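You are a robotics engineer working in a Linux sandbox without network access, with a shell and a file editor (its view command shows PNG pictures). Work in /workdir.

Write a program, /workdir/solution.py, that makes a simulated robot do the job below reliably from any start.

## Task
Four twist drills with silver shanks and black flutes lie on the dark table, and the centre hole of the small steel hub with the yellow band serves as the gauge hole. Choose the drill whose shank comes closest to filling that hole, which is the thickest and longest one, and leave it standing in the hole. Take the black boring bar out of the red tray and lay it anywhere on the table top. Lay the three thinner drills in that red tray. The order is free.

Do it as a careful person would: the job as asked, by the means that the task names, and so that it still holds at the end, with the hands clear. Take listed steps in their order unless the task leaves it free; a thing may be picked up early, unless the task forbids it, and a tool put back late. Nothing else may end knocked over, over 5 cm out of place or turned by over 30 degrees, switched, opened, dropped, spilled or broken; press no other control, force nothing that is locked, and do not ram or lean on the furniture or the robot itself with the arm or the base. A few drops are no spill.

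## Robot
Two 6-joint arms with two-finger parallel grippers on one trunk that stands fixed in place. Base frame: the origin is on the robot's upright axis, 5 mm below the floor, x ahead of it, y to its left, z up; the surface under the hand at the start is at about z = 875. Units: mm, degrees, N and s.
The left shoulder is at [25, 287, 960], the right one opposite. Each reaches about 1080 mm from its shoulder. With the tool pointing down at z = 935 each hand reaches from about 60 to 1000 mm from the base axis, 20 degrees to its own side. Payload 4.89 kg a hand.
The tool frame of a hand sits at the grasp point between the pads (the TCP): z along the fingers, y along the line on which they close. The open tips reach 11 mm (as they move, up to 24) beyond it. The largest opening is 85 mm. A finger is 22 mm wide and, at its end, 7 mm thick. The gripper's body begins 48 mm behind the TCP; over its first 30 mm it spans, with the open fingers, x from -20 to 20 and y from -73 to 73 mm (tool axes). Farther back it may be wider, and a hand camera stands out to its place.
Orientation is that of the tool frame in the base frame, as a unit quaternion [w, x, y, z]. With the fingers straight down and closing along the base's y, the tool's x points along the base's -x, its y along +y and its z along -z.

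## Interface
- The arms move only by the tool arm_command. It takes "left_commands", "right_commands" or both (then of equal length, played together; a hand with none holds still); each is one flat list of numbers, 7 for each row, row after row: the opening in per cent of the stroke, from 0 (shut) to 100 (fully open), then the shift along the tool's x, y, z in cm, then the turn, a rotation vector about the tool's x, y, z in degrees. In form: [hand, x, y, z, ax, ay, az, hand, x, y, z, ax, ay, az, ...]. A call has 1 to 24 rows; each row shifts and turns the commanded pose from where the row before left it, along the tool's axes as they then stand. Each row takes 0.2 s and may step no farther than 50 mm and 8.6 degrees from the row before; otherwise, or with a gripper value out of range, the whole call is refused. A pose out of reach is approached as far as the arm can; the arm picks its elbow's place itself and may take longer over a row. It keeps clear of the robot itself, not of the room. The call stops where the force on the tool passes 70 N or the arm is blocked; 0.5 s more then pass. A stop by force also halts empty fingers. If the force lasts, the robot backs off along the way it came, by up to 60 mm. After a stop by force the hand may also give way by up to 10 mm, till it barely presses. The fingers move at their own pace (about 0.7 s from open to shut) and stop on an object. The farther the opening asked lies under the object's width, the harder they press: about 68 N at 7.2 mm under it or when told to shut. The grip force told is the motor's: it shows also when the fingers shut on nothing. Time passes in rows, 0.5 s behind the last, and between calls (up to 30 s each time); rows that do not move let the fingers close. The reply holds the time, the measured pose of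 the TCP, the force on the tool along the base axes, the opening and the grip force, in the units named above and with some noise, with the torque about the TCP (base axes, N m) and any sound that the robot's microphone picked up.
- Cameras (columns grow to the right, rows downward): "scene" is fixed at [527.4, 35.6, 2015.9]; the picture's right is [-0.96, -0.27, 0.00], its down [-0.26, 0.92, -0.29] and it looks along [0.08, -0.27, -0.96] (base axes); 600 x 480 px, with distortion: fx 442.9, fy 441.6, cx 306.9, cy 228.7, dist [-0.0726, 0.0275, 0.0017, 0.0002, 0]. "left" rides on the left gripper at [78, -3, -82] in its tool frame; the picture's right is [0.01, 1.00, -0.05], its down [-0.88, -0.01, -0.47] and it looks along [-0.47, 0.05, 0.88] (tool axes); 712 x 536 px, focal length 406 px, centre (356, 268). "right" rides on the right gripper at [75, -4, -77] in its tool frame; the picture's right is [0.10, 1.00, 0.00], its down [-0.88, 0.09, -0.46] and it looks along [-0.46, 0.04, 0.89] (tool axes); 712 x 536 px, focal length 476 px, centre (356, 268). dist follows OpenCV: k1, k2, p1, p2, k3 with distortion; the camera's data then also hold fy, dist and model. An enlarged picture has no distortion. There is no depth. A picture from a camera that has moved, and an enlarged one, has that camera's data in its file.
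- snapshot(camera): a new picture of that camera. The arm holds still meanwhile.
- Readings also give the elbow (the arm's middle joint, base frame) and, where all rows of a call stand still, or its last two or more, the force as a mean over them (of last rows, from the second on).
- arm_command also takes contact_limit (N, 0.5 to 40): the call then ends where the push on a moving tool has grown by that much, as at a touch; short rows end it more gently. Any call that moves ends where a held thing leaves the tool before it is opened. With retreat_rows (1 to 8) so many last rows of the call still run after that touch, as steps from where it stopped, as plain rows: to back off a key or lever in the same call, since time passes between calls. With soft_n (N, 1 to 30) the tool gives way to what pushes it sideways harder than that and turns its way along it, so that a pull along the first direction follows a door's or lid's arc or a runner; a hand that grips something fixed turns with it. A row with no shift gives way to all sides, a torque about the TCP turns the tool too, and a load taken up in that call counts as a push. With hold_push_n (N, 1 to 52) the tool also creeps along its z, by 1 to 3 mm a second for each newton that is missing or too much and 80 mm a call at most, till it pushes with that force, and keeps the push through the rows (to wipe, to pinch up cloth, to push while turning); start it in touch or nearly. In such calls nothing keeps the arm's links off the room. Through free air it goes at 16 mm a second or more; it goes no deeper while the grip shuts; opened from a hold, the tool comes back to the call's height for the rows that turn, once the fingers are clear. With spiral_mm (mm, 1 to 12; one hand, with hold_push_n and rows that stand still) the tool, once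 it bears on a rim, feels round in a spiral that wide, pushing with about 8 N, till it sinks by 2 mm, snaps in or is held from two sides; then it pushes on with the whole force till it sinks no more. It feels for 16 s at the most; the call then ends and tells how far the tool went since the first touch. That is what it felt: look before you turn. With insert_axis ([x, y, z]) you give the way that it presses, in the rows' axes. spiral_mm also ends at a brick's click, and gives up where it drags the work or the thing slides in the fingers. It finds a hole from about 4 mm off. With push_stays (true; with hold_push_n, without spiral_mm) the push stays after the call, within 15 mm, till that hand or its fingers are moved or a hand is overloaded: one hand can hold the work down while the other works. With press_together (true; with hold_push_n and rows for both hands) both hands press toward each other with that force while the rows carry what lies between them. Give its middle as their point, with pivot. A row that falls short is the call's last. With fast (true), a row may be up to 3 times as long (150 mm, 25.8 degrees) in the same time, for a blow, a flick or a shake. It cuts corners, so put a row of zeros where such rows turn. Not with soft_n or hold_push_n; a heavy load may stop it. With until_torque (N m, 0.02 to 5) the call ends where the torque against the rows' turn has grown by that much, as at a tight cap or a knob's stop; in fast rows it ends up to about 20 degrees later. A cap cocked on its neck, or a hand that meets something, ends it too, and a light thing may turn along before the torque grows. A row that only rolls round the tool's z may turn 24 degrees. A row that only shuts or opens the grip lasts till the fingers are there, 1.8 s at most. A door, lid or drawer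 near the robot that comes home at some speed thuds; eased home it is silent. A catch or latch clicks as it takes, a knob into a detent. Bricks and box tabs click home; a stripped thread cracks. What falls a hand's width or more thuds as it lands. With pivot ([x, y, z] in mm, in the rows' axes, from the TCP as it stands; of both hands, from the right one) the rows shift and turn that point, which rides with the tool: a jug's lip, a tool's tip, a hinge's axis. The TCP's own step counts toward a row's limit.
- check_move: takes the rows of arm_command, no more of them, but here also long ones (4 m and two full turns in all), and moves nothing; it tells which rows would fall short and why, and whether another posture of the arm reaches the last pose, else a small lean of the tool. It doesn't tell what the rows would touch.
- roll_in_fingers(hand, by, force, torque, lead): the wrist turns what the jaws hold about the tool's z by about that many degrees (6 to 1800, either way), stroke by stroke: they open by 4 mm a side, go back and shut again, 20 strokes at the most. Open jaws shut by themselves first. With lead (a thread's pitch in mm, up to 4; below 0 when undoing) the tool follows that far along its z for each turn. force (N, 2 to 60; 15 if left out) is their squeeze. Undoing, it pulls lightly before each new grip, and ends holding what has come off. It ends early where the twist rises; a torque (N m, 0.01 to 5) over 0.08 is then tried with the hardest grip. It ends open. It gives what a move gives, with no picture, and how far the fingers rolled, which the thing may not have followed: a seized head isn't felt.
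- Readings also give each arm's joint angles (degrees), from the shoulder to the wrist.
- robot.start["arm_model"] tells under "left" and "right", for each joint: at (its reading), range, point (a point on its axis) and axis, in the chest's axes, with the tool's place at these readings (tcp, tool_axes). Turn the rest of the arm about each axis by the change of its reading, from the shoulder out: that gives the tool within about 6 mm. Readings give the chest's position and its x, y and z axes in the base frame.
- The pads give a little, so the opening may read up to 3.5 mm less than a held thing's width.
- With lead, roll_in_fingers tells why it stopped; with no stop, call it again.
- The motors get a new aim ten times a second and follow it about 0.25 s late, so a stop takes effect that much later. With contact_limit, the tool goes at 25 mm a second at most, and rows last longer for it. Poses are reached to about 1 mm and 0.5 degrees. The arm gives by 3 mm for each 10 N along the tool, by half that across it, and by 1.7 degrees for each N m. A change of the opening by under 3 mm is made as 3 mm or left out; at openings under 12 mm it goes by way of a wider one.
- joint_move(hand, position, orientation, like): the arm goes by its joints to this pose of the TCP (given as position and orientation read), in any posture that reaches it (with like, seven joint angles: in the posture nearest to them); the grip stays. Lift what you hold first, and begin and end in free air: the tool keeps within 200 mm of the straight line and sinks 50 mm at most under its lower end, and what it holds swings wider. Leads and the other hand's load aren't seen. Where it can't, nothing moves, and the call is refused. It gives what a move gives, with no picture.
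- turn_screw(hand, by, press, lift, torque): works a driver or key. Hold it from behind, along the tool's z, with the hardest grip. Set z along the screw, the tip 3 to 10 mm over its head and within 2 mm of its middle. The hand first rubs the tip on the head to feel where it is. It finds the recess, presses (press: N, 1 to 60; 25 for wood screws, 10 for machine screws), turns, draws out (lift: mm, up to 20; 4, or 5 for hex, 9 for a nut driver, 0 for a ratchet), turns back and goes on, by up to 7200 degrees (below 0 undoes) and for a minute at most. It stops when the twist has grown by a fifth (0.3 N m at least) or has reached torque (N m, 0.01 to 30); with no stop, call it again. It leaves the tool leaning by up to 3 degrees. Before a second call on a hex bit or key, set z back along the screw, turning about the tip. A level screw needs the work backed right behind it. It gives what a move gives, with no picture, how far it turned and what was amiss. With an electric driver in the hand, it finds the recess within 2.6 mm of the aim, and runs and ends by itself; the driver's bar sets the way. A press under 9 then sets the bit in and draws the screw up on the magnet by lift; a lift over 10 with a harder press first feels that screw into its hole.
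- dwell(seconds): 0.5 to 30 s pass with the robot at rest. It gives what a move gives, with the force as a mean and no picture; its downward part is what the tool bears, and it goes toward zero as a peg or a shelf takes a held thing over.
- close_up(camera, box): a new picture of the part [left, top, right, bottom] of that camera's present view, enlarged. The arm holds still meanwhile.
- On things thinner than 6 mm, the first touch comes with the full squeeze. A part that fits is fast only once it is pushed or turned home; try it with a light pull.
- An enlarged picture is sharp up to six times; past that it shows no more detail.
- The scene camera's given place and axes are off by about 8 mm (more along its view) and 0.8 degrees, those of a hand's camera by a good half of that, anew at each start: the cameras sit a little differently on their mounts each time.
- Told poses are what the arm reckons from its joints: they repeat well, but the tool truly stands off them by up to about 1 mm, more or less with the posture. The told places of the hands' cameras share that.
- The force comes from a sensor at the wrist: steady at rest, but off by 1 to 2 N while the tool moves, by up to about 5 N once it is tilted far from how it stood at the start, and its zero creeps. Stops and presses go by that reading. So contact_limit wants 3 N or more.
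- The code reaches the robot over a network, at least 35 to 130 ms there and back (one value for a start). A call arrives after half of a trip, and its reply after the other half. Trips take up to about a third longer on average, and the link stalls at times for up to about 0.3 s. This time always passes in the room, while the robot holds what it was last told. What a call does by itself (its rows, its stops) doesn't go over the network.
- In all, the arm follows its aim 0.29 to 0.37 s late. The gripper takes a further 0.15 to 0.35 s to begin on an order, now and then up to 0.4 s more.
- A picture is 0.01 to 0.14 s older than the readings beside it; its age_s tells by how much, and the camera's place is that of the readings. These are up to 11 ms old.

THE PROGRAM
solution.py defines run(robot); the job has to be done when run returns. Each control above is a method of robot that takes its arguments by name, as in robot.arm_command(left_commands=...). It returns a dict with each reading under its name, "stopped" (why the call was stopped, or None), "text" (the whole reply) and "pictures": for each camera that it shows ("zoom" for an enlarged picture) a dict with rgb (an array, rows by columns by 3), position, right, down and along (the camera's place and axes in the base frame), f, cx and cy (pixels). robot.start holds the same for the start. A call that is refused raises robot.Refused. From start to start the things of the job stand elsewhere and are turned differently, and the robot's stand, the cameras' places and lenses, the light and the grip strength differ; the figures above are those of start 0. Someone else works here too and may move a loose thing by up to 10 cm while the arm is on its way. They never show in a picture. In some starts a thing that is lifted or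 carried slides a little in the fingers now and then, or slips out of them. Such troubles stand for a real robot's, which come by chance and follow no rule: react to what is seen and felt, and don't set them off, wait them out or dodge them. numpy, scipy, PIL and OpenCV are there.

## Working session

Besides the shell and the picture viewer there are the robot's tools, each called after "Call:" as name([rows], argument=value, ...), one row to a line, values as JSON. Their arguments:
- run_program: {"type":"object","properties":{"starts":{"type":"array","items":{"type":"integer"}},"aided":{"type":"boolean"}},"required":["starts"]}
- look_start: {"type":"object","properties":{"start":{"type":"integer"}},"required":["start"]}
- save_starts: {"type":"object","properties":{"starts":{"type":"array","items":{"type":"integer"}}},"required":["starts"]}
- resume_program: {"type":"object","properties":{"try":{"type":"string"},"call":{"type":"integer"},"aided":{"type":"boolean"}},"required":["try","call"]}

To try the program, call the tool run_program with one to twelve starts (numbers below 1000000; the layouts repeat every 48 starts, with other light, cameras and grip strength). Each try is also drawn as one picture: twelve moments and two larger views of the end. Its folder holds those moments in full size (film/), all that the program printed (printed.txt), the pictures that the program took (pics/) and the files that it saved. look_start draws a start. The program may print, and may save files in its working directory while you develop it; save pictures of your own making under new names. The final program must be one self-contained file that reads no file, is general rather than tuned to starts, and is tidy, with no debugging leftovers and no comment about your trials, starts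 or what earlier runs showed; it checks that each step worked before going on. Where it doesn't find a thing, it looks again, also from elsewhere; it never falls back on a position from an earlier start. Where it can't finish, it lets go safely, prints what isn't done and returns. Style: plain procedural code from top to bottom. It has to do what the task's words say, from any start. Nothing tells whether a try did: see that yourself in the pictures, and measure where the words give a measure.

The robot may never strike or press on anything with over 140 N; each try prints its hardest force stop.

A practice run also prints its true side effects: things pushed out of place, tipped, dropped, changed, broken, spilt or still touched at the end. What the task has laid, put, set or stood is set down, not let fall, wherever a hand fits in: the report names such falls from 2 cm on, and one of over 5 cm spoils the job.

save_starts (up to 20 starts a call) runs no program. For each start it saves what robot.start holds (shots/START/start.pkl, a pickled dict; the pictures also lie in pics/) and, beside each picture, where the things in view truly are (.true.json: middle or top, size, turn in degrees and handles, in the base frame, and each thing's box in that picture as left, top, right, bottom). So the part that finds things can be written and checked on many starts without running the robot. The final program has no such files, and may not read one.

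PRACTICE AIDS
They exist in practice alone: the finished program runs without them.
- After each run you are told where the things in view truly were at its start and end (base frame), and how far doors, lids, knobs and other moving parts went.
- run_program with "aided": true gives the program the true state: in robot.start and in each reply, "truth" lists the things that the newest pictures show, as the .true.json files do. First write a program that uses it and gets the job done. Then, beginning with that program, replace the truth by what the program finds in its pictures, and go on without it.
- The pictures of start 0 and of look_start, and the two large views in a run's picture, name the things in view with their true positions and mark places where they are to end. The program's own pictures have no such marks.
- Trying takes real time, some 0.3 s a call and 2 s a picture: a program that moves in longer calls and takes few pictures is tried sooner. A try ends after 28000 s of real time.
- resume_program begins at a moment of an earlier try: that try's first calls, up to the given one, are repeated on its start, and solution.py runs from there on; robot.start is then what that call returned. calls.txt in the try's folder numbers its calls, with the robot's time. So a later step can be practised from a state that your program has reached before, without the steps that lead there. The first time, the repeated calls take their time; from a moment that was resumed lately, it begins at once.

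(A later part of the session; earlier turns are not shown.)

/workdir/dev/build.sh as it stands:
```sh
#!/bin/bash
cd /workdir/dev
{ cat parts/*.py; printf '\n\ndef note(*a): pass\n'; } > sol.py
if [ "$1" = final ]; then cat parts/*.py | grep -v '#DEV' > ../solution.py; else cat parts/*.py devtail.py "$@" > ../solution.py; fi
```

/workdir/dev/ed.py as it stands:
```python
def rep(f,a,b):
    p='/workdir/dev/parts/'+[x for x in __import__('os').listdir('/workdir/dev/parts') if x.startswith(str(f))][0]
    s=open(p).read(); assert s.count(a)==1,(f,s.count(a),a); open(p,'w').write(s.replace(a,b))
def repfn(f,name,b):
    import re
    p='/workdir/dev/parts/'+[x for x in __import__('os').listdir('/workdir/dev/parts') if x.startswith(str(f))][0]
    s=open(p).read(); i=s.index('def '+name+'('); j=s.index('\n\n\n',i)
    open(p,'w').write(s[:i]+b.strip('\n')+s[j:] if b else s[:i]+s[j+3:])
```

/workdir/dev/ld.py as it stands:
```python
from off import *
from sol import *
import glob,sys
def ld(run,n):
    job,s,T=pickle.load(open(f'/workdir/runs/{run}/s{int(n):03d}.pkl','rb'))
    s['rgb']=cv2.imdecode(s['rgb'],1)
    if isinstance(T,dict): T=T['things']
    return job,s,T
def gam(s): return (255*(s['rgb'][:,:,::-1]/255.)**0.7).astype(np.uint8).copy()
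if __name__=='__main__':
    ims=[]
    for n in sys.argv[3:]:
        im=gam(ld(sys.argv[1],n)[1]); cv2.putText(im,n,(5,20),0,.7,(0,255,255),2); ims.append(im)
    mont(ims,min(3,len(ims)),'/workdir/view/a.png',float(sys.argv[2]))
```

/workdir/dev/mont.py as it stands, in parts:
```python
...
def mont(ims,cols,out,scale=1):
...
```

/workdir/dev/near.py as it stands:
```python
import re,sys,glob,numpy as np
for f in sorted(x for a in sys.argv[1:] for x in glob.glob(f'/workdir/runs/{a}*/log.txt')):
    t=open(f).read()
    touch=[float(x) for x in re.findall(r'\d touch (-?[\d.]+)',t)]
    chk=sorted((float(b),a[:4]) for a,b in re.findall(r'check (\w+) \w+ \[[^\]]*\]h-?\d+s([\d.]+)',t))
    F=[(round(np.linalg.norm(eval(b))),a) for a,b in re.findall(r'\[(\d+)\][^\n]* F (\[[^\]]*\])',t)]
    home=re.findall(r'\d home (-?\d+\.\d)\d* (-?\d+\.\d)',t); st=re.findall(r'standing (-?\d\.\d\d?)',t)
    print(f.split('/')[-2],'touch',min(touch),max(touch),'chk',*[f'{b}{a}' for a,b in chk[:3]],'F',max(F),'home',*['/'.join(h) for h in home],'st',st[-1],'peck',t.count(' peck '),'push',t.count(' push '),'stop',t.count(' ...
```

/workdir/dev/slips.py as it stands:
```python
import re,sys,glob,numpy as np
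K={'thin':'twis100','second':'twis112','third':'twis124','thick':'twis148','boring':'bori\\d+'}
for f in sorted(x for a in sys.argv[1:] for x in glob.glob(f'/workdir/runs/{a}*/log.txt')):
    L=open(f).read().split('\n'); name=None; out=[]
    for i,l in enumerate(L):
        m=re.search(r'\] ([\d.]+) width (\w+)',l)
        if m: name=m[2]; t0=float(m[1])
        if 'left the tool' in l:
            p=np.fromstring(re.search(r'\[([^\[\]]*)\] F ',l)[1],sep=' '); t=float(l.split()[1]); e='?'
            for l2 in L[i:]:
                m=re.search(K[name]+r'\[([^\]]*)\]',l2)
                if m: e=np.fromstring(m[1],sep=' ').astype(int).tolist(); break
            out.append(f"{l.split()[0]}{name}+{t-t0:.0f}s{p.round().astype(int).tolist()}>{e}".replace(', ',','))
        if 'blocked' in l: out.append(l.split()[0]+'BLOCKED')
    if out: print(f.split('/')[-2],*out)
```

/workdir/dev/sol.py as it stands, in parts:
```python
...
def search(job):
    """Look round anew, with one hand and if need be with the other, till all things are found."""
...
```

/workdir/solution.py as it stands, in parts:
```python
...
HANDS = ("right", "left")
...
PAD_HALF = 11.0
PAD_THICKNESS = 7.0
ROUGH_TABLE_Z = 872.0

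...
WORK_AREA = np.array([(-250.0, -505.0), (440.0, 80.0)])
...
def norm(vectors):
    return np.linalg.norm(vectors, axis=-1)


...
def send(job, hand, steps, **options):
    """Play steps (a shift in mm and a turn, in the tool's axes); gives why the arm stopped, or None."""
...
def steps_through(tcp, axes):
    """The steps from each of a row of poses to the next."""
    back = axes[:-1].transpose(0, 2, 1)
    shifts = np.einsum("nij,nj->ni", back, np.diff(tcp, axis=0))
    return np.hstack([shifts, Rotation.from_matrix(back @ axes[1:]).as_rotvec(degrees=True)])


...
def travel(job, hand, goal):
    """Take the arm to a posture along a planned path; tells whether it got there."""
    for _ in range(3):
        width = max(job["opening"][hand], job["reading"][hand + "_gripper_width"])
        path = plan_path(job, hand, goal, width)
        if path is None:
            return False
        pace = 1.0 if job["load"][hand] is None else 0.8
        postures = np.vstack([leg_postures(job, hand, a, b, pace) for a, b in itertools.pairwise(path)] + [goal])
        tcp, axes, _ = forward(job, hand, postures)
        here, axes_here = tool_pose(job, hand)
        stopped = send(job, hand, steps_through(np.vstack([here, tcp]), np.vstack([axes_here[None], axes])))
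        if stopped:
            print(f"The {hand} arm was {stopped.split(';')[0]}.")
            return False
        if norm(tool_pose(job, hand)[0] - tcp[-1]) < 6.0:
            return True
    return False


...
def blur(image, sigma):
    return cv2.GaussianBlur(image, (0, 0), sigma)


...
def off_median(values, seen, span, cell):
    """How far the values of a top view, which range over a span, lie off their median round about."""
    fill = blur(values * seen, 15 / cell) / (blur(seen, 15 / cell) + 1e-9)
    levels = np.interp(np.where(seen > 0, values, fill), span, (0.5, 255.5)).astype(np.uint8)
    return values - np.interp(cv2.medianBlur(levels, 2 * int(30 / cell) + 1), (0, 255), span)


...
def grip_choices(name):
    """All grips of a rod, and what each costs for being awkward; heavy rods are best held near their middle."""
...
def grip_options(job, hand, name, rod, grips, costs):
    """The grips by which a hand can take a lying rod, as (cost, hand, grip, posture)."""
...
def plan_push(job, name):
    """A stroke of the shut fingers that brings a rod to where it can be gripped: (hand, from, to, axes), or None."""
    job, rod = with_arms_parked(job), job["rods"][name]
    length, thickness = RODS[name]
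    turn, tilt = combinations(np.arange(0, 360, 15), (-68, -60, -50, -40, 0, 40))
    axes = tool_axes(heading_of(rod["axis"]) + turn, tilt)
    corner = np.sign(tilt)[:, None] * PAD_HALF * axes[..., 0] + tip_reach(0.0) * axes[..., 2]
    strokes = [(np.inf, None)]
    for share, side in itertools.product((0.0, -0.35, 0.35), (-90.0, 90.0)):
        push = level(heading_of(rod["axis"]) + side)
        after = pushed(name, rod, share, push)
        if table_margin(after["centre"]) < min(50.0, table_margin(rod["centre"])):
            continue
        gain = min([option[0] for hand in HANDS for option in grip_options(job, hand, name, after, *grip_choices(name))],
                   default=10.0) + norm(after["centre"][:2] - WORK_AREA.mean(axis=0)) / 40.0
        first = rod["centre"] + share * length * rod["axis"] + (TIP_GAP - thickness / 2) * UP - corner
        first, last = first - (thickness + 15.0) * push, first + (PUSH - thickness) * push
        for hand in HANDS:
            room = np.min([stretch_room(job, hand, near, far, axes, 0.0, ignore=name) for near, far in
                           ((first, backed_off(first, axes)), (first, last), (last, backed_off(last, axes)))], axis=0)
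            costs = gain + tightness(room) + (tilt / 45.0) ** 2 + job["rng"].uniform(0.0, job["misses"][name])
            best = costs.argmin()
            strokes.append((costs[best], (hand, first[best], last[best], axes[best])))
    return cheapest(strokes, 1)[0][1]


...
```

```bash
cd /workdir/dev; python3 near.py 022; python3 slips.py 022; grep -n 'red 414' ../runs/022_start156/log.txt | cut -c1-220; grep ' lies ' ../runs/022*/log.txt | grep -v contact | awk '$7>3'
```

```text
022_start108 touch -1.86 0.46 chk thir0.67 seco0.71 thic0.74 F (6, '40') home 1.7/2.3 st 0.9 peck 1 push 1 stop 1 stock 6
022_start114 touch -1.57 -0.12 chk thin0.26 thin0.27 bori0.7 F (5, '36') home 2.1/2.2 st 0.89 peck 1 push 0 stop 0 stock 3
022_start132 touch -1.66 1.78 chk bori0.56 bori0.65 bori0.75 F (10, '33') home 1.5/2.2 st 0.9 peck 2 push 0 stop 0 stock 3
022_start156 touch -1.24 0.77 chk seco0.66 thir0.69 seco0.71 F (6, '39') home 2.0/2.1 st 0.98 peck 1 push 1 stop 0 stock 7
022_start162 touch -1.27 0.04 chk thin0.28 thin0.28 thin0.39 F (5, '36') home 1.5/2.2 st 1.0 peck 1 push 0 stop 0 stock 7
022_start180 touch -0.93 0.65 chk bori0.67 bori0.72 bori0.72 F (4, '38') home 1.6/2.1 st 0.93 peck 1 push 0 stop 0 stock 3
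022_start228 touch -1.28 -0.35 chk seco0.66 bori0.67 thir0.75 F (6, '35') home 1.1/2.5 st 0.94 peck 2 push 0 stop 0 stock 3
022_start84 touch -1.29 4.05 chk bori0.56 bori0.69 bori0.73 F (5, '40') home 1.5/2.1 st 1.0 peck 1 push 0 stop 0 stock 4
022_start108 [54]thin+5s[-47,-208,74]>[-4,-112,4] [95]second+6s[-49,-158,88]>[-70,-146,5] [120]second+3s[-67,-177,74]>[-69,-161,5]
022_start132 [105]thick+3s[12,-156,64]>[39,-167,6]
022_start156 [114]third+7s[-123,-158,137]>[-126,1,145] [178]thick+8s[79,-313,134]>[58,-344,7] [202]thick+2s[24,-329,64]>[54,-338,7]
022_start162 [68]thin+3s[-3,-106,61]>[-17,-49,4] [93]thin+7s[-5,-170,196]>[-12,-168,4] [116]second+3s[-114,-128,81]>[-80,-113,5] [198]thick+10s[-117,-266,155]>[-117,-166,8]
022_start180 [70]second+6s[-44,-167,114]>[-62,-178,4]
022_start228 [70]second+5s[-91,-180,84]>[-149,-133,4]
022_start84 [93]second+5s[23,-121,146]>[-7,-117,4]
38:[28] 72.6 shot left bori195[-79.  -1.  94.]y-2t0 twis124[-175. -122.    5.]y80t0 twis112[-110.  -77.    4.]y125t0 twis100[-31. -55.   3.]y-93t0 twis148[ 94. -95.   7.]y-178t0 red 414[ 1. -0. 94.]y0t0 leak70[ 126. -242
53:[38] 90.2 shot left bori195[ -63. -408.   63.]y0t0 INHAND[-3.5  0.6  0.1] h21.0 red 414[ 1.  1. 94.]y1t0
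../runs/022_start156/log.txt:[69] 151.8 lies second drill 100.0 23.951035 244
../runs/022_start84/log.txt:[67] 141.1 lies second drill 76.0 33.478104 200
../runs/022_start84/log.txt:[113] 228.9 lies second drill -24.0 4.498723 199
```

```bash
cd /workdir/dev; sed -n '/plan boring/,/^\[39\]/p' ../runs/022_start156/log.txt | cut -c1-200; sed -n '/plan boring/,/^\[37\]/p' ../runs/022_start132/log.txt | cut -c1-200; python3 - <<'E'
from ld import *
import re
ims=[]
for run in ('022_start156','022_start132'):
    n=re.search(r'\[(\d+)\] [\d.]+ lies',open(f'/workdir/runs/{run}/log.txt').read())[1]
    ims.append(gam(ld(run,n)[1]))
mont(ims,2,'/workdir/view/a.png',.7)
E
```

```text
[25] 45.2 plan boring bar ('left', array([ 11.52, 180.  ,  15.  ,  12.  ]), True)
[26] 69.2     left 13  [ -11.28 -119.24  245.26] F [0.9, -0.7, 0.3] w 43.5  
[27] 72.6     left 13  [-112.7    -1.54  171.26] F [0.9, -0.3, -0.3] w 43.5  
[28] 72.6 shot left bori195[-79.  -1.  94.]y-2t0 twis124[-175. -122.    5.]y80t0 twis112[-110.  -77.    4.]y125t0 twis100[-31. -55.   3.]y-93t0 twis148[ 94. -95.   7.]y-178t0 red 414[ 1. -0. 94.]y0t0 
[28] 72.6 check boring bar [-75.    0.8  94.6]h179s0.80 [-84.    1.   94.6]h179s0.88
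[29] 75.0     left 7 {'contact_limit': 8.0} [-97.85  -1.17 142.16] F [1.1, -0.7, 0.1] w 43.5  
[30] 76.9     left 6 {'contact_limit': 8.0} [-90.98   0.19 114.06] F [1.1, -0.5, -0.2] w 43.5  
[31] 79.5     left 13 {'contact_limit': 5.0} [-91.62   0.09 108.46] F [1.1, 0.2, 0.2] w 43.5 stopped in row 11 (left hand): the force on the tool changed by as much as was asked; the commanded pose no
[31] 79.5 touch -0.81
[32] 80.5     left 1  [-90.63   0.28 111.46] F [1.6, -0.7, -0.4] w 43.5  
[33] 80.5 shot left carr1770[ 326. -111.   19.]y54t0
[33] 80.5 lies boring bar 6.0 0.0 169
[34] 82.4     left 2  [-90.63   0.14 111.86] F [-1.4, 0.9, 2.0] w 19.6  
[34] 82.4 width boring bar 19.6
[35] 83.5     left 2  [-91.82  -0.13 114.46] F [1.2, 0.7, -6.1] w 19.6  
[36] 85.4     left 6  [-104.69   -2.95  172.56] F [1.5, -0.1, -5.6] w 19.6  
[36] 85.4 lay boring bar [ -60. -410.    0.  180.]
[37] 90.2     left 20  [ -74.91 -408.88   81.06] F [1.5, -0.1, -5.4] w 19.6  
[38] 90.2 shot left bori195[ -63. -408.   63.]y0t0 INHAND[-3.5  0.6  0.1] h21.0 red 414[ 1.  1. 94.]y1t0
[39] 93.0     left 10 {'contact_limit': 8.0} [ -76.55 -410.1    30.86] F [0.9, -0.8, -5.4] w 19.6  
[25] 46.9 plan boring bar ('left', array([ 11.52,   0.  , -15.  ,  12.  ]), True)
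[26] 70.9     left 18  [-113.9    -2.62  172.16] F [0.3, -0.3, -0.1] w 42.9  
[27] 70.9 shot left bori192[-81.   0.  93.]y-2t0 twis124[-169. -115.    4.]y-100t0 twis112[-80. -89.   3.]y-114t0 twis100[-32. -84.   3.]y-103t0 twis148[  64. -163.    6.]y173t0 red 414[-1. -0. 94.]y0
[27] 70.9 check boring bar [-87.   -0.9  94.6]h178s0.81 [-84.    1.   94.6]h179s0.92
[28] 73.3     left 7 {'contact_limit': 8.0} [-110.37   -2.6   141.76] F [-0.2, 0.4, -0.1] w 42.9  
[29] 75.2     left 6 {'contact_limit': 8.0} [-103.39   -1.42  113.66] F [0.4, 0.2, 0.9] w 42.9  
[30] 78.0     left 13 {'contact_limit': 5.0} [-102.61   -1.24  107.96] F [0.7, 0.2, 1.1] w 42.9 stopped in row 11 (left hand): the force on the tool changed by as much as was asked; the commanded pose
[30] 78.0 touch -1.32
[31] 79.1     left 1  [-103.04   -1.51  110.66] F [1.0, 0.5, 0.0] w 42.9  
[32] 79.1 shot left bori192[-81.   0.  94.]y-2t0 carr1980[ 284. -193.   21.]y63t0
[32] 79.1 lies boring bar -18.0 0.0 144
[33] 81.2     left 2  [-103.05   -1.65  111.06] F [-3.5, 0.8, 9.7] w 19.4  
[33] 81.2 width boring bar 19.4
[34] 82.3     left 2  [-103.17   -1.08  114.76] F [-0.2, -0.2, -5.3] w 19.4  
[35] 84.3     left 6  [-117.99   -4.11  171.36] F [0.2, 0.6, -4.9] w 19.4  
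[35] 84.3 lay boring bar [ 120. -330.    0.  150.]
[36] 89.2     left 20  [ 105.04 -322.32   83.36] F [-0.4, 0.2, -4.9] w 19.4  
[37] 89.2 shot left bori192[ 125. -333.   63.]y-30t1 INHAND[ 5.8 -2.7 -2.6] h22.0
```

View /workdir/view/a.png

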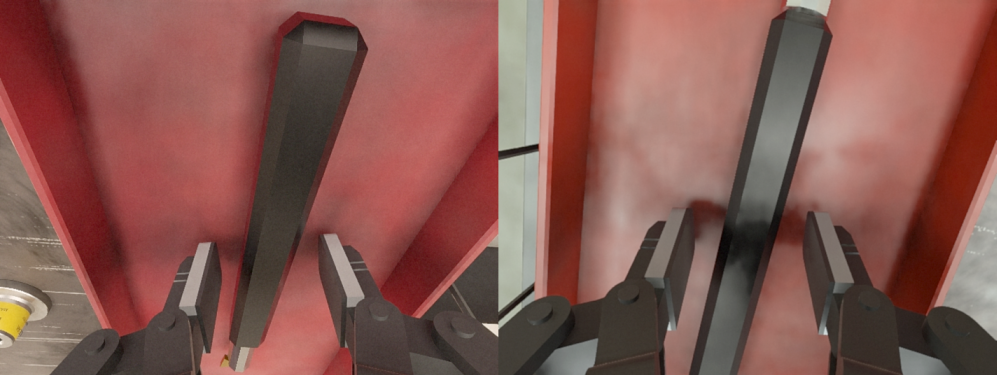

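```bash
cd /workdir/dev; ./build.sh final; cd ..; wc solution.py; grep -n 'DEV\|note(\|open(\|dbg\|pickle' solution.py; awk 'length>120{print FILENAME":"FNR": "length": "$0}' dev/parts/*.py | cut -c1-190; python3 - <<'E'
import ast,collections
src=open('/workdir/solution.py').read(); t=ast.parse(src)
used=collections.Counter(n.id for n in ast.walk(t) if isinstance(n,ast.Name) and isinstance(n.ctx,ast.Load))
for n in t.body:
    if isinstance(n,ast.FunctionDef):
        if not used[n.name]: print('unused fn',n.name)
        loc=[a.arg for a in n.args.args]+[x.id for x in ast.walk(n) if isinstance(x,ast.Name) and isinstance(x.ctx,ast.Store)]
        u={x.id for x in ast.walk(n) if isinstance(x,ast.Name) and isinstance(x.ctx,ast.Load)}
        for v in set(loc)-u-{'_'}: print('unused var',n.name,v)
    elif isinstance(n,ast.Assign):
        for x in ast.walk(n):
            if isinstance(x,ast.Name) and isinstance(x.ctx,ast.Store) and not used[x.id]: print('unused const',x.id)
    elif isinstance(n,(ast.Import,ast.ImportFrom)):
        for a in n.names:
            if not used[a.asname or a.name]: print('unused import',a.name)
E
```

```text
 1604 10160 78135 solution.py
dev/parts/45_calib.py:22: 123:             fine = [(b - a) / (2 * (2 * best - a - b) + 1e-9) for a, b in (fit[j, [i - 1, i + 1]], fit[[j - 1, j + 1], i])]
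dev/parts/45_calib.py:50: 121:             sightings.append([(shots[k], (marks[:, n] - eye) @ axes) for n, k, (eye, axes) in zip((0, 1), (a, b), eyes)])
dev/parts/45_calib.py:81: 128:     for sigma, spans in ((25.0, (130, 60, 6)), (25.0, (40, 20, 4)), (10.0, (12, 8, 2)), (5.0, (4, 4, 0.8)), (5.0, (2, 2, 0.4))):
dev/parts/45_calib.py:82: 122:         images = [mask * (red - blur(red * mask, sigma) / (blur(mask, sigma) + 1e-6)) for red, mask in zip(excess, masks)]
dev/parts/50_find.py:111: 121:             lighter, redder = off_median(green, seen, (1.9, 5.6), cell), off_median(red - green, seen, (-0.4, 1.6), cell)
dev/parts/55_look.py:58: 121:     """Note that a close picture misses a rod; tells whether one did so before, and the rod was found there after all."""
dev/parts/55_look.py:83: 121:     """Whether the held thick drill's shank shows where it should and in full length, as it doesn't once it has swung."""
dev/parts/60_grasp.py:231: 121:         gain = min([option[0] for hand in HANDS for option in grip_options(job, hand, name, after, *grip_choices(name))],
unused const PAD_THICKNESS
unused fn run
```

```bash
cd /workdir/dev; cat > e9.py <<'E'
from ed import *
rep(10,'PAD_THICKNESS = 7.0\n','')
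rep(45,'''            fine = [(b - a) / (2 * (2 * best - a - b) + 1e-9) for a, b in (fit[j, [i - 1, i + 1]], fit[[j - 1, j + 1], i])]
''','''            neighbours = fit[j, [i - 1, i + 1]], fit[[j - 1, j + 1], i]
            fine = [(b - a) / (2 * (2 * best - a - b) + 1e-9) for a, b in neighbours]
''')
rep(45,'''            sightings.append([(shots[k], (marks[:, n] - eye) @ axes) for n, k, (eye, axes) in zip((0, 1), (a, b), eyes)])
''','''            sightings.append([(shots[k], (marks[:, n] - eye) @ axes)
                              for n, k, (eye, axes) in zip((0, 1), (a, b), eyes)])
''')
rep(45,'''    for sigma, spans in ((25.0, (130, 60, 6)), (25.0, (40, 20, 4)), (10.0, (12, 8, 2)), (5.0, (4, 4, 0.8)), (5.0, (2, 2, 0.4))):
        images = [mask * (red - blur(red * mask, sigma) / (blur(mask, sigma) + 1e-6)) for red, mask in zip(excess, masks)]
''','''    for sigma, spans in ((25.0, (130, 60, 6)), (25.0, (40, 20, 4)), (10.0, (12, 8, 2)),
                         (5.0, (4, 4, 0.8)), (5.0, (2, 2, 0.4))):
        images = [mask * (red - blur(red * mask, sigma) / (blur(mask, sigma) + 1e-6))
                  for red, mask in zip(excess, masks)]
''')
rep(50,'''            lighter, redder = off_median(green, seen, (1.9, 5.6), cell), off_median(red - green, seen, (-0.4, 1.6), cell)
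''','''            lighter = off_median(green, seen, (1.9, 5.6), cell)
            redder = off_median(red - green, seen, (-0.4, 1.6), cell)
''')
rep(55,'tells whether one did so before, and the rod was found there after all.','tells whether one did so before and it lay there after all.')
rep(55,"shows where it should and in full length, as it doesn't once it has swung.","shows in its place and in full length; it doesn't once it has swung.")
rep(60,'''        gain = min([option[0] for hand in HANDS for option in grip_options(job, hand, name, after, *grip_choices(name))],
                   default=10.0) + norm(after["centre"][:2] - WORK_AREA.mean(axis=0)) / 40.0
''','''        gripping = [option[0] for hand in HANDS for option in grip_options(job, hand, name, after, *grip_choices(name))]
        outlook = min(gripping, default=10.0) + norm(after["centre"][:2] - WORK_AREA.mean(axis=0)) / 40.0
''')
rep(60,'costs = gain + tightness','costs = outlook + tightness')
rep(30,'''        stopped = send(job, hand, steps_through(np.vstack([here, tcp]), np.vstack([axes_here[None], axes])))
        if stopped:
            print(f"The {hand} arm was {stopped.split(';')[0]}.")
            return False
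''','''        if send(job, hand, steps_through(np.vstack([here, tcp]), np.vstack([axes_here[None], axes]))):
            return False
''')
E
python3 e9.py; ./build.sh final; cd ..; python3 -c "import solution"; awk 'length>120' solution.py | wc -l; rm -rf __pycache__; cp solution.py dev/final_a.py
```

```text
0
```

Call:
run_program(starts=[2017,3158,4211,5330,6449,7562,8675,9788,10891,11904,13027,14140])

```text
start 2017: the program ran to its end; ended at 421 s after 206 calls; force stops 0; side effects: none; picture: runs/023_start2017/film.png
truly, at the start (base frame, mm): boring bar middle [783.0, 135.0, 973.0], turned -50.0 degrees; bay 7 table top [811.0, -303.0, 878.0], turned -138.0 degrees; twist drill middle [582.0, 36.0, 883.0], turned 34.0 degrees; red tool tray top [836.0, 75.0, 963.0], turned -48.0 degrees; twist drill middle [703.0, 84.0, 883.0], turned 39.0 degrees; twist drill middle [737.0, 54.0, 882.0], turned 47.0 degrees; twist drill middle [645.0, -122.0, 885.0], turned -77.0 degrees; hub bore top [834.0, -118.0, 888.0], turned -145.0 degrees; red tool tray middle [836.0, 75.0, 973.0], turned -48.0 degrees; job card middle [831.0, 204.0, 1428.0], turned -48.0 degrees
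truly, at the end (base frame, mm): boring bar middle [488.0, -150.0, 888.0], turned -48.0 degrees; bay 7 table top [811.0, -303.0, 878.0], turned -138.0 degrees; twist drill middle [821.0, 135.0, 968.0], turned -28.0 degrees; red tool tray top [837.0, 75.0, 963.0], turned -48.0 degrees; twist drill middle [791.0, 105.0, 968.0], turned -28.0 degrees; twist drill middle [868.0, 39.0, 967.0], turned -8.0 degrees; twist drill middle [835.0, -117.0, 962.0], turned -46.0 degrees; hub bore top [834.0, -117.0, 888.0], turned -154.0 degrees
The third drill has slipped out of the fingers.
The thick drill has slipped out of the fingers.
The job is done.

start 3158: the program ran to its end; ended at 519 s after 265 calls; force stops 0; side effects: none; picture: runs/023_start3158/film.png
truly, at the start (base frame, mm): boring bar middle [697.0, 149.0, 961.0], turned -44.0 degrees; bay 7 table top [773.0, -282.0, 867.0], turned -132.0 degrees; twist drill middle [399.0, -30.0, 872.0], turned 37.0 degrees; red tool tray top [757.0, 95.0, 952.0], turned -42.0 degrees; twist drill middle [608.0, 91.0, 871.0], turned 93.0 degrees; twist drill middle [624.0, -77.0, 870.0], turned 5.0 degrees; twist drill middle [632.0, -190.0, 874.0], turned 56.0 degrees; hub bore top [453.0, -194.0, 877.0], turned 59.0 degrees; leak master hub middle [453.0, -194.0, 889.0], turned 36.0 degrees; job card middle [736.0, 223.0, 1417.0], turned -42.0 degrees; red tool tray middle [757.0, 95.0, 962.0], turned -42.0 degrees; carrier casting middle [808.0, -402.0, 887.0], turned -2.0 degrees
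truly, at the end (base frame, mm): boring bar middle [866.0, -175.0, 876.0], turned -42.0 degrees; bay 7 table top [773.0, -282.0, 867.0], turned -132.0 degrees; twist drill middle [834.0, 25.0, 957.0], turned 99.0 degrees; red tool tray top [756.0, 95.0, 952.0], turned -42.0 degrees; twist drill middle [778.0, 80.0, 956.0], turned 98.0 degrees; twist drill middle [712.0, 122.0, 955.0], turned -62.0 degrees; twist drill middle [453.0, -193.0, 951.0], turned -8.0 degrees; hub bore top [453.0, -194.0, 877.0], turned 59.0 degrees; leak master hub middle [453.0, -194.0, 889.0], turned 36.0 degrees
The third drill has slipped out of the fingers.
The third drill has slipped out of the fingers.
The third drill has slipped out of the fingers.
The third drill has slipped out of the fingers.
The third drill has slipped out of the fingers.
The job is done.

start 4211: the program ran to its end; ended at 319 s after 146 calls; force stops 0; side effects: none; picture: runs/023_start4211/film.png
truly, at the start (base frame, mm): boring bar middle [690.0, 162.0, 971.0], turned -46.0 degrees; bay 7 table top [750.0, -272.0, 876.0], turned -134.0 degrees; twist drill middle [369.0, -50.0, 881.0], turned -143.0 degrees; red tool tray top [747.0, 106.0, 961.0], turned -44.0 degrees; twist drill middle [644.0, 64.0, 880.0], turned -22.0 degrees; twist drill middle [640.0, -32.0, 879.0], turned 106.0 degrees; twist drill middle [576.0, -128.0, 883.0], turned 54.0 degrees; hub bore top [586.0, -297.0, 886.0], turned 91.0 degrees; leak master hub middle [586.0, -297.0, 898.0], turned 69.0 degrees; red tool tray middle [747.0, 106.0, 971.0], turned -44.0 degrees; job card middle [732.0, 234.0, 1426.0], turned -44.0 degrees; carrier casting middle [733.0, -404.0, 898.0], turned -15.0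 degrees
truly, at the end (base frame, mm): boring bar middle [872.0, -197.0, 886.0], turned -44.0 degrees; bay 7 table top [750.0, -272.0, 876.0], turned -134.0 degrees; twist drill middle [765.0, 52.0, 966.0], turned -24.0 degrees; red tool tray top [747.0, 106.0, 961.0], turned -44.0 degrees; twist drill middle [760.0, 114.0, 965.0], turned 116.0 degrees; twist drill middle [694.0, 123.0, 964.0], turned 136.0 degrees; twist drill middle [585.0, -296.0, 960.0], turned 23.0 degrees; hub bore top [586.0, -297.0, 886.0], turned 91.0 degrees
truly, parts that move: mill 6 main switch turns from 0 (shut) to 90 (open) degrees: 90 at the start, 90 to 90 on the way, 90 at the end
The job is done.

start 5330: the program ran to its end; ended at 311 s after 149 calls; force stops 0; side effects: none; picture: runs/023_start5330/film.png
truly, at the start (base frame, mm): boring bar middle [693.0, 244.0, 968.0], turned -46.0 degrees; bay 7 table top [757.0, -189.0, 874.0], turned -134.0 degrees; twist drill middle [513.0, 124.0, 879.0], turned -165.0 degrees; red tool tray top [751.0, 189.0, 959.0], turned -44.0 degrees; twist drill middle [649.0, 204.0, 878.0], turned -137.0 degrees; twist drill middle [652.0, 130.0, 877.0], turned -124.0 degrees; twist drill middle [736.0, -17.0, 881.0], turned -103.0 degrees; hub bore top [506.0, -122.0, 884.0], turned 11.0 degrees; leak master hub middle [506.0, -122.0, 896.0], turned -11.0 degrees; job card middle [735.0, 317.0, 1424.0], turned -44.0 degrees; red tool tray middle [751.0, 189.0, 969.0], turned -44.0 degrees; carrier casting middle [853.0, -130.0, 893.0], turned -94.0 degrees
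truly, at the end (base frame, mm): boring bar middle [681.0, -310.0, 884.0], turned -44.0 degrees; bay 7 table top [757.0, -189.0, 874.0], turned -134.0 degrees; twist drill middle [663.0, 276.0, 964.0], turned -84.0 degrees; red tool tray top [751.0, 189.0, 959.0], turned -44.0 degrees; twist drill middle [784.0, 157.0, 963.0], turned 176.0 degrees; twist drill middle [699.0, 241.0, 962.0], turned -84.0 degrees; twist drill middle [506.0, -123.0, 958.0], turned 12.0 degrees; hub bore top [506.0, -122.0, 884.0], turned 11.0 degrees
The job is done.

start 6449: the program ran to its end; ended at 317 s after 146 calls; force stops 0; side effects: none; picture: runs/023_start6449/film.png
truly, at the start (base frame, mm): boring bar middle [719.0, 129.0, 957.0], turned -44.0 degrees; bay 7 table top [795.0, -302.0, 862.0], turned -132.0 degrees; twist drill middle [486.0, 25.0, 867.0], turned -79.0 degrees; red tool tray top [779.0, 76.0, 947.0], turned -42.0 degrees; twist drill middle [621.0, 89.0, 866.0], turned -153.0 degrees; twist drill middle [699.0, 26.0, 865.0], turned -139.0 degrees; twist drill middle [763.0, -69.0, 869.0], turned 12.0 degrees; hub bore top [536.0, -142.0, 872.0], turned 86.0 degrees; leak master hub middle [536.0, -142.0, 884.0], turned 64.0 degrees; carrier casting middle [829.0, -275.0, 884.0], turned -19.0 degrees; job card middle [759.0, 203.0, 1412.0], turned -42.0 degrees; red tool tray middle [779.0, 76.0, 957.0], turned -42.0 degrees
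truly, at the end (base frame, mm): boring bar middle [634.0, -131.0, 872.0], turned -73.0 degrees; bay 7 table top [795.0, -302.0, 862.0], turned -132.0 degrees; twist drill middle [701.0, 142.0, 952.0], turned -2.0 degrees; red tool tray top [779.0, 76.0, 947.0], turned -42.0 degrees; twist drill middle [767.0, 68.0, 951.0], turned 178.0 degrees; twist drill middle [739.0, 109.0, 950.0], turned 179.0 degrees; twist drill middle [536.0, -143.0, 946.0], turned -71.0 degrees; hub bore top [536.0, -142.0, 872.0], turned 86.0 degrees
The job is done.

start 7562: the program ran to its end; ended at 335 s after 153 calls; force stops 0; side effects: none; picture: runs/023_start7562/film.png
truly, at the start (base frame, mm): boring bar middle [785.0, 203.0, 955.0], turned -46.0 degrees; bay 7 table top [846.0, -231.0, 860.0], turned -134.0 degrees; twist drill middle [655.0, 194.0, 866.0], turned -141.0 degrees; red tool tray top [842.0, 147.0, 945.0], turned -44.0 degrees; twist drill middle [699.0, 169.0, 865.0], turned 55.0 degrees; twist drill middle [777.0, 110.0, 864.0], turned -147.0 degrees; twist drill middle [684.0, -87.0, 868.0], turned 174.0 degrees; hub bore top [753.0, -183.0, 870.0], turned 126.0 degrees; leak master hub middle [753.0, -183.0, 883.0], turned 104.0 degrees; job card middle [827.0, 275.0, 1410.0], turned -44.0 degrees; red tool tray middle [842.0, 147.0, 955.0], turned -44.0 degrees
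truly, at the end (base frame, mm): boring bar middle [563.0, 11.0, 870.0], turned -164.0 degrees; bay 7 table top [846.0, -231.0, 860.0], turned -134.0 degrees; twist drill middle [822.0, 206.0, 951.0], turned 155.0 degrees; red tool tray top [843.0, 147.0, 945.0], turned -44.0 degrees; twist drill middle [874.0, 116.0, 950.0], turned -4.0 degrees; twist drill middle [798.0, 173.0, 949.0], turned 156.0 degrees; twist drill middle [751.0, -182.0, 944.0], turned 115.0 degrees; hub bore top [752.0, -182.0, 870.0], turned 126.0 degrees
The job is done.

start 8675: the program ran to its end; ended at 435 s after 200 calls; force stops 0; side effects: none; picture: runs/023_start8675/film.png
truly, at the start (base frame, mm): boring bar middle [690.0, 162.0, 971.0], turned -46.0 degrees; bay 7 table top [750.0, -272.0, 876.0], turned -134.0 degrees; twist drill middle [369.0, -50.0, 881.0], turned -143.0 degrees; red tool tray top [747.0, 106.0, 961.0], turned -44.0 degrees; twist drill middle [644.0, 64.0, 880.0], turned -22.0 degrees; twist drill middle [640.0, -32.0, 879.0], turned 106.0 degrees; twist drill middle [576.0, -128.0, 883.0], turned 54.0 degrees; hub bore top [586.0, -297.0, 886.0], turned 91.0 degrees; leak master hub middle [586.0, -297.0, 898.0], turned 69.0 degrees; red tool tray middle [747.0, 106.0, 971.0], turned -44.0 degrees; carrier casting middle [733.0, -404.0, 898.0], turned -15.0 degrees; job card middle [732.0, 234.0, 1426.0], turned -44.0 degrees
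truly, at the end (base frame, mm): boring bar middle [874.0, -198.0, 886.0], turned -44.0 degrees; bay 7 table top [750.0, -272.0, 876.0], turned -134.0 degrees; twist drill middle [820.0, 39.0, 966.0], turned 96.0 degrees; red tool tray top [747.0, 106.0, 961.0], turned -44.0 degrees; twist drill middle [767.0, 90.0, 965.0], turned -84.0 degrees; twist drill middle [694.0, 122.0, 964.0], turned 136.0 degrees; twist drill middle [585.0, -294.0, 960.0], turned 6.0 degrees; hub bore top [585.0, -296.0, 886.0], turned 92.0 degrees
The boring bar has slipped out of the fingers.
The second drill has slipped out of the fingers.
The job is done.

start 9788: the program ran to its end; ended at 314 s after 155 calls; force stops 0; side effects: none; picture: runs/023_start9788/film.png
truly, at the start (base frame, mm): boring bar middle [773.0, 148.0, 970.0], turned -50.0 degrees; bay 7 table top [807.0, -289.0, 875.0], turned -138.0 degrees; twist drill middle [604.0, -23.0, 881.0], turned 6.0 degrees; red tool tray top [827.0, 89.0, 960.0], turned -48.0 degrees; twist drill middle [702.0, -57.0, 880.0], turned -144.0 degrees; twist drill middle [815.0, -20.0, 879.0], turned 170.0 degrees; twist drill middle [737.0, -163.0, 883.0], turned -148.0 degrees; hub bore top [763.0, -291.0, 885.0], turned 67.0 degrees; red tool tray middle [827.0, 89.0, 970.0], turned -48.0 degrees; job card middle [820.0, 217.0, 1425.0], turned -48.0 degrees; leak master hub middle [763.0, -291.0, 898.0], turned 45.0 degrees
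truly, at the end (base frame, mm): boring bar middle [481.0, -141.0, 885.0], turned -48.0 degrees; bay 7 table top [807.0, -289.0, 875.0], turned -138.0 degrees; twist drill middle [742.0, 182.0, 966.0], turned -8.0 degrees; red tool tray top [827.0, 89.0, 960.0], turned -48.0 degrees; twist drill middle [794.0, 130.0, 965.0], turned 172.0 degrees; twist drill middle [834.0, 61.0, 964.0], turned 151.0 degrees; twist drill middle [763.0, -290.0, 959.0], turned 117.0 degrees
The thick drill has slipped out of the fingers.
The job is done.

start 10891: the program ran to its end; ended at 363 s after 175 calls; force stops 0; side effects: none; picture: runs/023_start10891/film.png
truly, at the start (base frame, mm): boring bar middle [681.0, -312.0, 968.0], turned -89.0 degrees; bay 7 table top [428.0, -669.0, 874.0], turned -177.0 degrees; twist drill middle [441.0, -246.0, 879.0], turned -117.0 degrees; red tool tray top [685.0, -392.0, 958.0], turned -87.0 degrees; twist drill middle [638.0, -287.0, 878.0], turned 166.0 degrees; twist drill middle [664.0, -358.0, 877.0], turned -166.0 degrees; twist drill middle [587.0, -417.0, 881.0], turned -2.0 degrees; hub bore top [415.0, -362.0, 883.0], turned 164.0 degrees; leak master hub middle [415.0, -362.0, 896.0], turned 141.0 degrees; red tool tray middle [685.0, -392.0, 968.0], turned -87.0 degrees; carrier casting middle [599.0, -711.0, 896.0], turned -46.0 degrees
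truly, at the end (base frame, mm): boring bar middle [287.0, -659.0, 883.0], turned 93.0 degrees; bay 7 table top [428.0, -669.0, 874.0], turned -177.0 degrees; twist drill middle [693.0, -444.0, 964.0], turned 53.0 degrees; red tool tray top [685.0, -392.0, 958.0], turned -87.0 degrees; twist drill middle [656.0, -367.0, 963.0], turned 94.0 degrees; twist drill middle [698.0, -343.0, 962.0], turned -107.0 degrees; twist drill middle [414.0, -361.0, 957.0], turned -96.0 degrees; hub bore top [415.0, -362.0, 883.0], turned 164.0 degrees; leak master hub middle [415.0, -362.0, 896.0], turned 141.0 degrees
The thick drill has slipped out of the fingers.
The job is done.

start 11904: the program ran to its end; ended at 322 s after 152 calls; force stops 0; side effects: none; picture: runs/023_start11904/film.png
truly, at the start (base frame, mm): boring bar middle [726.0, 80.0, 970.0], turned -51.0 degrees; bay 7 table top [748.0, -357.0, 875.0], turned -139.0 degrees; twist drill middle [538.0, 39.0, 880.0], turned -120.0 degrees; red tool tray top [779.0, 20.0, 960.0], turned -49.0 degrees; twist drill middle [623.0, 13.0, 879.0], turned 23.0 degrees; twist drill middle [675.0, -51.0, 878.0], turned -122.0 degrees; twist drill middle [684.0, -139.0, 882.0], turned -137.0 degrees; hub bore top [602.0, -342.0, 885.0], turned 143.0 degrees; leak master hub middle [602.0, -342.0, 897.0], turned 121.0 degrees; carrier casting middle [751.0, -418.0, 896.0], turned -26.0 degrees; red tool tray middle [779.0, 20.0, 970.0], turned -49.0 degrees; job card middle [774.0, 148.0, 1425.0], turned -49.0 degrees; carrier casting middle [937.0, -584.0, 896.0], turned -126.0 degrees; mill 6 main switch middle [928.0, -664.0, 1305.0], turned to 90.0 degrees (shut 0.0, open 90.0)
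truly, at the end (base frame, mm): boring bar middle [425.0, -200.0, 885.0], turned -49.0 degrees; bay 7 table top [748.0, -357.0, 875.0], turned -139.0 degrees; twist drill middle [847.0, -56.0, 965.0], turned -9.0 degrees; red tool tray top [779.0, 20.0, 960.0], turned -49.0 degrees; twist drill middle [809.0, -18.0, 964.0], turned -10.0 degrees; twist drill middle [730.0, 77.0, 963.0], turned -87.0 degrees; twist drill middle [602.0, -343.0, 959.0], turned 124.0 degrees; hub bore top [602.0, -342.0, 885.0], turned 143.0 degrees
truly, parts that move: mill 6 main switch turns from 0 (shut) to 90 (open) degrees: 90 at the start, 90 to 90 on the way, 90 at the end
The job is done.

start 13027: the program ran to its end; ended at 325 s after 153 calls; force stops 0; side effects: none; picture: runs/023_start13027/film.png
truly, at the start (base frame, mm): boring bar middle [741.0, 150.0, 966.0], turned -53.0 degrees; bay 7 table top [749.0, -288.0, 871.0], turned -141.0 degrees; twist drill middle [491.0, -81.0, 877.0], turned -24.0 degrees; red tool tray top [792.0, 88.0, 956.0], turned -51.0 degrees; twist drill middle [649.0, -58.0, 876.0], turned 154.0 degrees; twist drill middle [772.0, -7.0, 875.0], turned 100.0 degrees; twist drill middle [620.0, -179.0, 878.0], turned -117.0 degrees; hub bore top [646.0, -309.0, 881.0], turned -39.0 degrees; leak master hub middle [646.0, -309.0, 894.0], turned -61.0 degrees; red tool tray middle [792.0, 88.0, 966.0], turned -51.0 degrees; carrier casting middle [821.0, -373.0, 892.0], turned -16.0 degrees; job card middle [792.0, 217.0, 1421.0], turned -51.0 degrees
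truly, at the end (base frame, mm): boring bar middle [531.0, 71.0, 881.0], turned -141.0 degrees; bay 7 table top [749.0, -288.0, 871.0], turned -141.0 degrees; twist drill middle [825.0, 46.0, 962.0], turned 89.0 degrees; red tool tray top [792.0, 88.0, 956.0], turned -51.0 degrees; twist drill middle [752.0, 120.0, 961.0], turned 109.0 degrees; twist drill middle [786.0, 143.0, 960.0], turned 109.0 degrees; twist drill middle [645.0, -308.0, 955.0], turned 74.0 degrees; hub bore top [646.0, -309.0, 881.0], turned -39.0 degrees
The thick drill has slipped out of the fingers.
The job is done.

start 14140: the program ran to its end; ended at 294 s after 130 calls; force stops 0; side effects: none; picture: runs/023_start14140/film.png
truly, at the start (base frame, mm): boring bar middle [704.0, 80.0, 963.0], turned -50.0 degrees; bay 7 table top [733.0, -357.0, 869.0], turned -138.0 degrees; twist drill middle [464.0, -58.0, 874.0], turned -152.0 degrees; red tool tray top [757.0, 20.0, 954.0], turned -48.0 degrees; twist drill middle [639.0, 41.0, 873.0], turned 92.0 degrees; twist drill middle [689.0, -44.0, 872.0], turned -139.0 degrees; twist drill middle [648.0, -177.0, 876.0], turned -140.0 degrees; hub bore top [497.0, -197.0, 879.0], turned -155.0 degrees; carrier casting middle [793.0, -335.0, 891.0], turned -83.0 degrees; leak master hub middle [497.0, -197.0, 891.0], turned -177.0 degrees; red tool tray middle [757.0, 20.0, 964.0], turned -48.0 degrees; job card middle [751.0, 149.0, 1419.0], turned -48.0 degrees
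truly, at the end (base frame, mm): boring bar middle [591.0, -53.0, 878.0], turned -78.0 degrees; bay 7 table top [733.0, -357.0, 869.0], turned -138.0 degrees; twist drill middle [687.0, 95.0, 959.0], turned -8.0 degrees; red tool tray top [757.0, 21.0, 954.0], turned -48.0 degrees; twist drill middle [753.0, -13.0, 958.0], turned -48.0 degrees; twist drill middle [722.0, 61.0, 957.0], turned 171.0 degrees; twist drill middle [498.0, -195.0, 953.0], turned -19.0 degrees; hub bore top [497.0, -197.0, 879.0], turned -155.0 degrees; leak master hub middle [497.0, -197.0, 891.0], turned -177.0 degrees
The job is done.
```

```bash
cd /workdir; ls runs/023_start2017 runs/023_start2017/film; python3 - <<'E'
import numpy as np
# start: tray(x,y,z,yaw), three drills (x,y,z,yaw) long->short, gauge, bore floor, bar, table z
D={2017:((837,75,963,-48),[(821,135,968,-28),(791,105,968,-28),(868,39,967,-8)],(835,-117,962),(834,-117,888),(488,-150,888,-48),878),
3158:((756,95,952,-42),[(834,25,957,99),(778,80,956,98),(712,122,955,-62)],(453,-193,951),(453,-194,877),(866,-175,876,-42),867),
4211:((747,106,961,-44),[(765,52,966,-24),(760,114,965,116),(694,123,964,136)],(585,-296,960),(586,-297,886),(872,-197,886,-44),876),
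5330:((751,189,959,-44),[(663,276,964,-84),(784,157,963,176),(699,241,962,-84)],(506,-123,958),(506,-122,884),(681,-310,884,-44),874),
6449:((779,76,947,-42),[(701,142,952,-2),(767,68,951,178),(739,109,950,179)],(536,-143,946),(536,-142,872),(634,-131,872,-73),862),
7562:((843,147,945,-44),[(822,206,951,155),(874,116,950,-4),(798,173,949,156)],(751,-182,944),(752,-182,870),(563,11,870,-164),860),
8675:((747,106,961,-44),[(820,39,966,96),(767,90,965,-84),(694,122,964,136)],(585,-294,960),(585,-296,886),(874,-198,886,-44),876),
9788:((827,89,960,-48),[(742,182,966,-8),(794,130,965,172),(834,61,964,151)],(763,-290,959),(763,-291,885),(481,-141,885,-48),875),
10891:((685,-392,958,-87),[(693,-444,964,53),(656,-367,963,94),(698,-343,962,-107)],(414,-361,957),(415,-362,883),(287,-659,883,93),874),
11904:((779,20,960,-49),[(847,-56,965,-9),(809,-18,964,-10),(730,77,963,-87)],(602,-343,959),(602,-342,885),(425,-200,885,-49),875),
13027:((792,88,956,-51),[(825,46,962,89),(752,120,961,109),(786,143,960,109)],(645,-308,955),(646,-309,881),(531,71,881,-141),871),
14140:((757,21,954,-48),[(687,95,959,-8),(753,-13,958,-48),(722,61,957,171)],(498,-195,953),(497,-197,879),(591,-53,878,-78),869)}
u=lambda a:np.array([np.cos(np.radians(a)),np.sin(np.radians(a))])
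for s,(t,ds,g,h,b,z) in D.items():
    R=np.array([u(t[3]),u(t[3]+90)])
    m=min(np.min((191,66)-abs(R@(np.subtract(d[:2],t[:2])+k*L/2*u(d[3])))) for d,L in zip(ds,(124,112,100)) for k in(-1,1))
    print(s,'inside walls by',round(m),'over tray floor',[d[2]-t[2] for d in ds],'gauge off',round(np.hypot(g[0]-h[0],g[1]-h[1]),1),'up',g[2]-h[2],'bar up',b[2]-z)
E
python3 - <<'E'
import cv2,glob
im=cv2.imread('/workdir/runs/023_start2017/film.png'); print(im.shape)
E
```

```text
runs/023_start2017:
calls.txt
film
film.png
pics
printed.txt
solution.py

runs/023_start2017/film:
00_0s.png
01_19s.png
02_46s.png
03_82s.png
04_109s.png
05_132s.png
06_167s.png
07_198s.png
08_252s.png
09_298s.png
10_374s.png
11_421s.png
2017 inside walls by 17 over tray floor [5, 5, 4] gauge off 1.0 up 74 bar up 10
3158 inside walls by 26 over tray floor [5, 4, 3] gauge off 1.0 up 74 bar up 9
4211 inside walls by 18 over tray floor [5, 4, 3] gauge off 1.4 up 74 bar up 10
5330 inside walls by 20 over tray floor [5, 4, 3] gauge off 1.0 up 74 bar up 10
6449 inside walls by 16 over tray floor [5, 4, 3] gauge off 1.0 up 74 bar up 10
7562 inside walls by 18 over tray floor [6, 5, 4] gauge off 1.0 up 74 bar up 10
8675 inside walls by 24 over tray floor [5, 4, 3] gauge off 2.0 up 74 bar up 10
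9788 inside walls by 18 over tray floor [6, 5, 4] gauge off 1.0 up 74 bar up 10
10891 inside walls by 21 over tray floor [6, 5, 4] gauge off 1.4 up 74 bar up 9
11904 inside walls by 25 over tray floor [5, 4, 3] gauge off 1.0 up 74 bar up 10
13027 inside walls by 19 over tray floor [6, 5, 4] gauge off 1.4 up 74 bar up 10
14140 inside walls by 24 over tray floor [5, 4, 3] gauge off 2.2 up 74 bar up 9
(1000, 1280, 3)
```

View /workdir/runs/023_start3158/film.png

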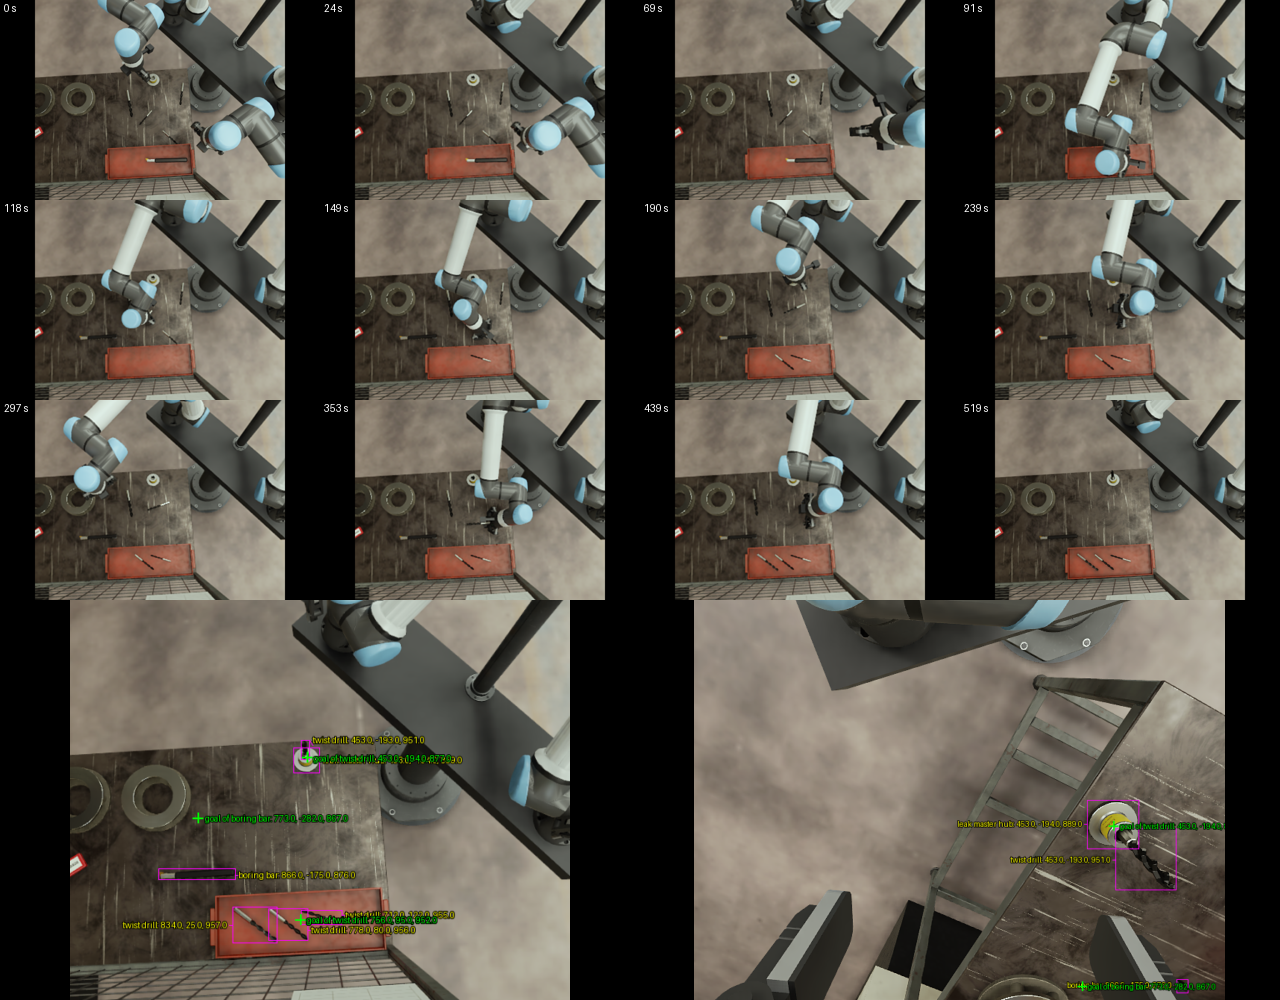

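```bash
cd /workdir; cat > dev/ends.py <<'E'
import cv2,glob,sys,numpy as np
ims=[]
for d in sorted(glob.glob(f'/workdir/runs/{sys.argv[1]}_*')):
    im=cv2.imread(sorted(glob.glob(d+'/film/*.png'))[-1]); im=cv2.resize(im,(450,360),interpolation=cv2.INTER_AREA)
    cv2.putText(im,d.split('start')[-1],(5,20),0,.7,(0,255,255),2); ims.append(im)
while len(ims)%4: ims.append(0*ims[0])
cv2.imwrite('/workdir/view/a.png',np.vstack([np.hstack(ims[i:i+4]) for i in range(0,len(ims),4)]))
E
python3 dev/ends.py 023; python3 -c "
used={s%48 for s in [2017,3158,4211,5330,6449,7562,8675,9788,10891,11904,13027,14140]}
import random; random.seed(5); rest=[k for k in range(48) if k not in used]; random.shuffle(rest)
print([48*random.randint(400,20000)+k for k in rest])"
```

```text
[280066, 281051, 474231, 512514, 332043, 867344, 341292, 304920, 328861, 621977, 489151, 53135, 587326, 671765, 280231, 248368, 434121, 121635, 541182, 493175, 941121, 24502, 956607, 550666, 123064, 506702, 578118, 500600, 775380, 515901, 309817, 776084, 762469, 296212, 108858, 422141, 55173]
```

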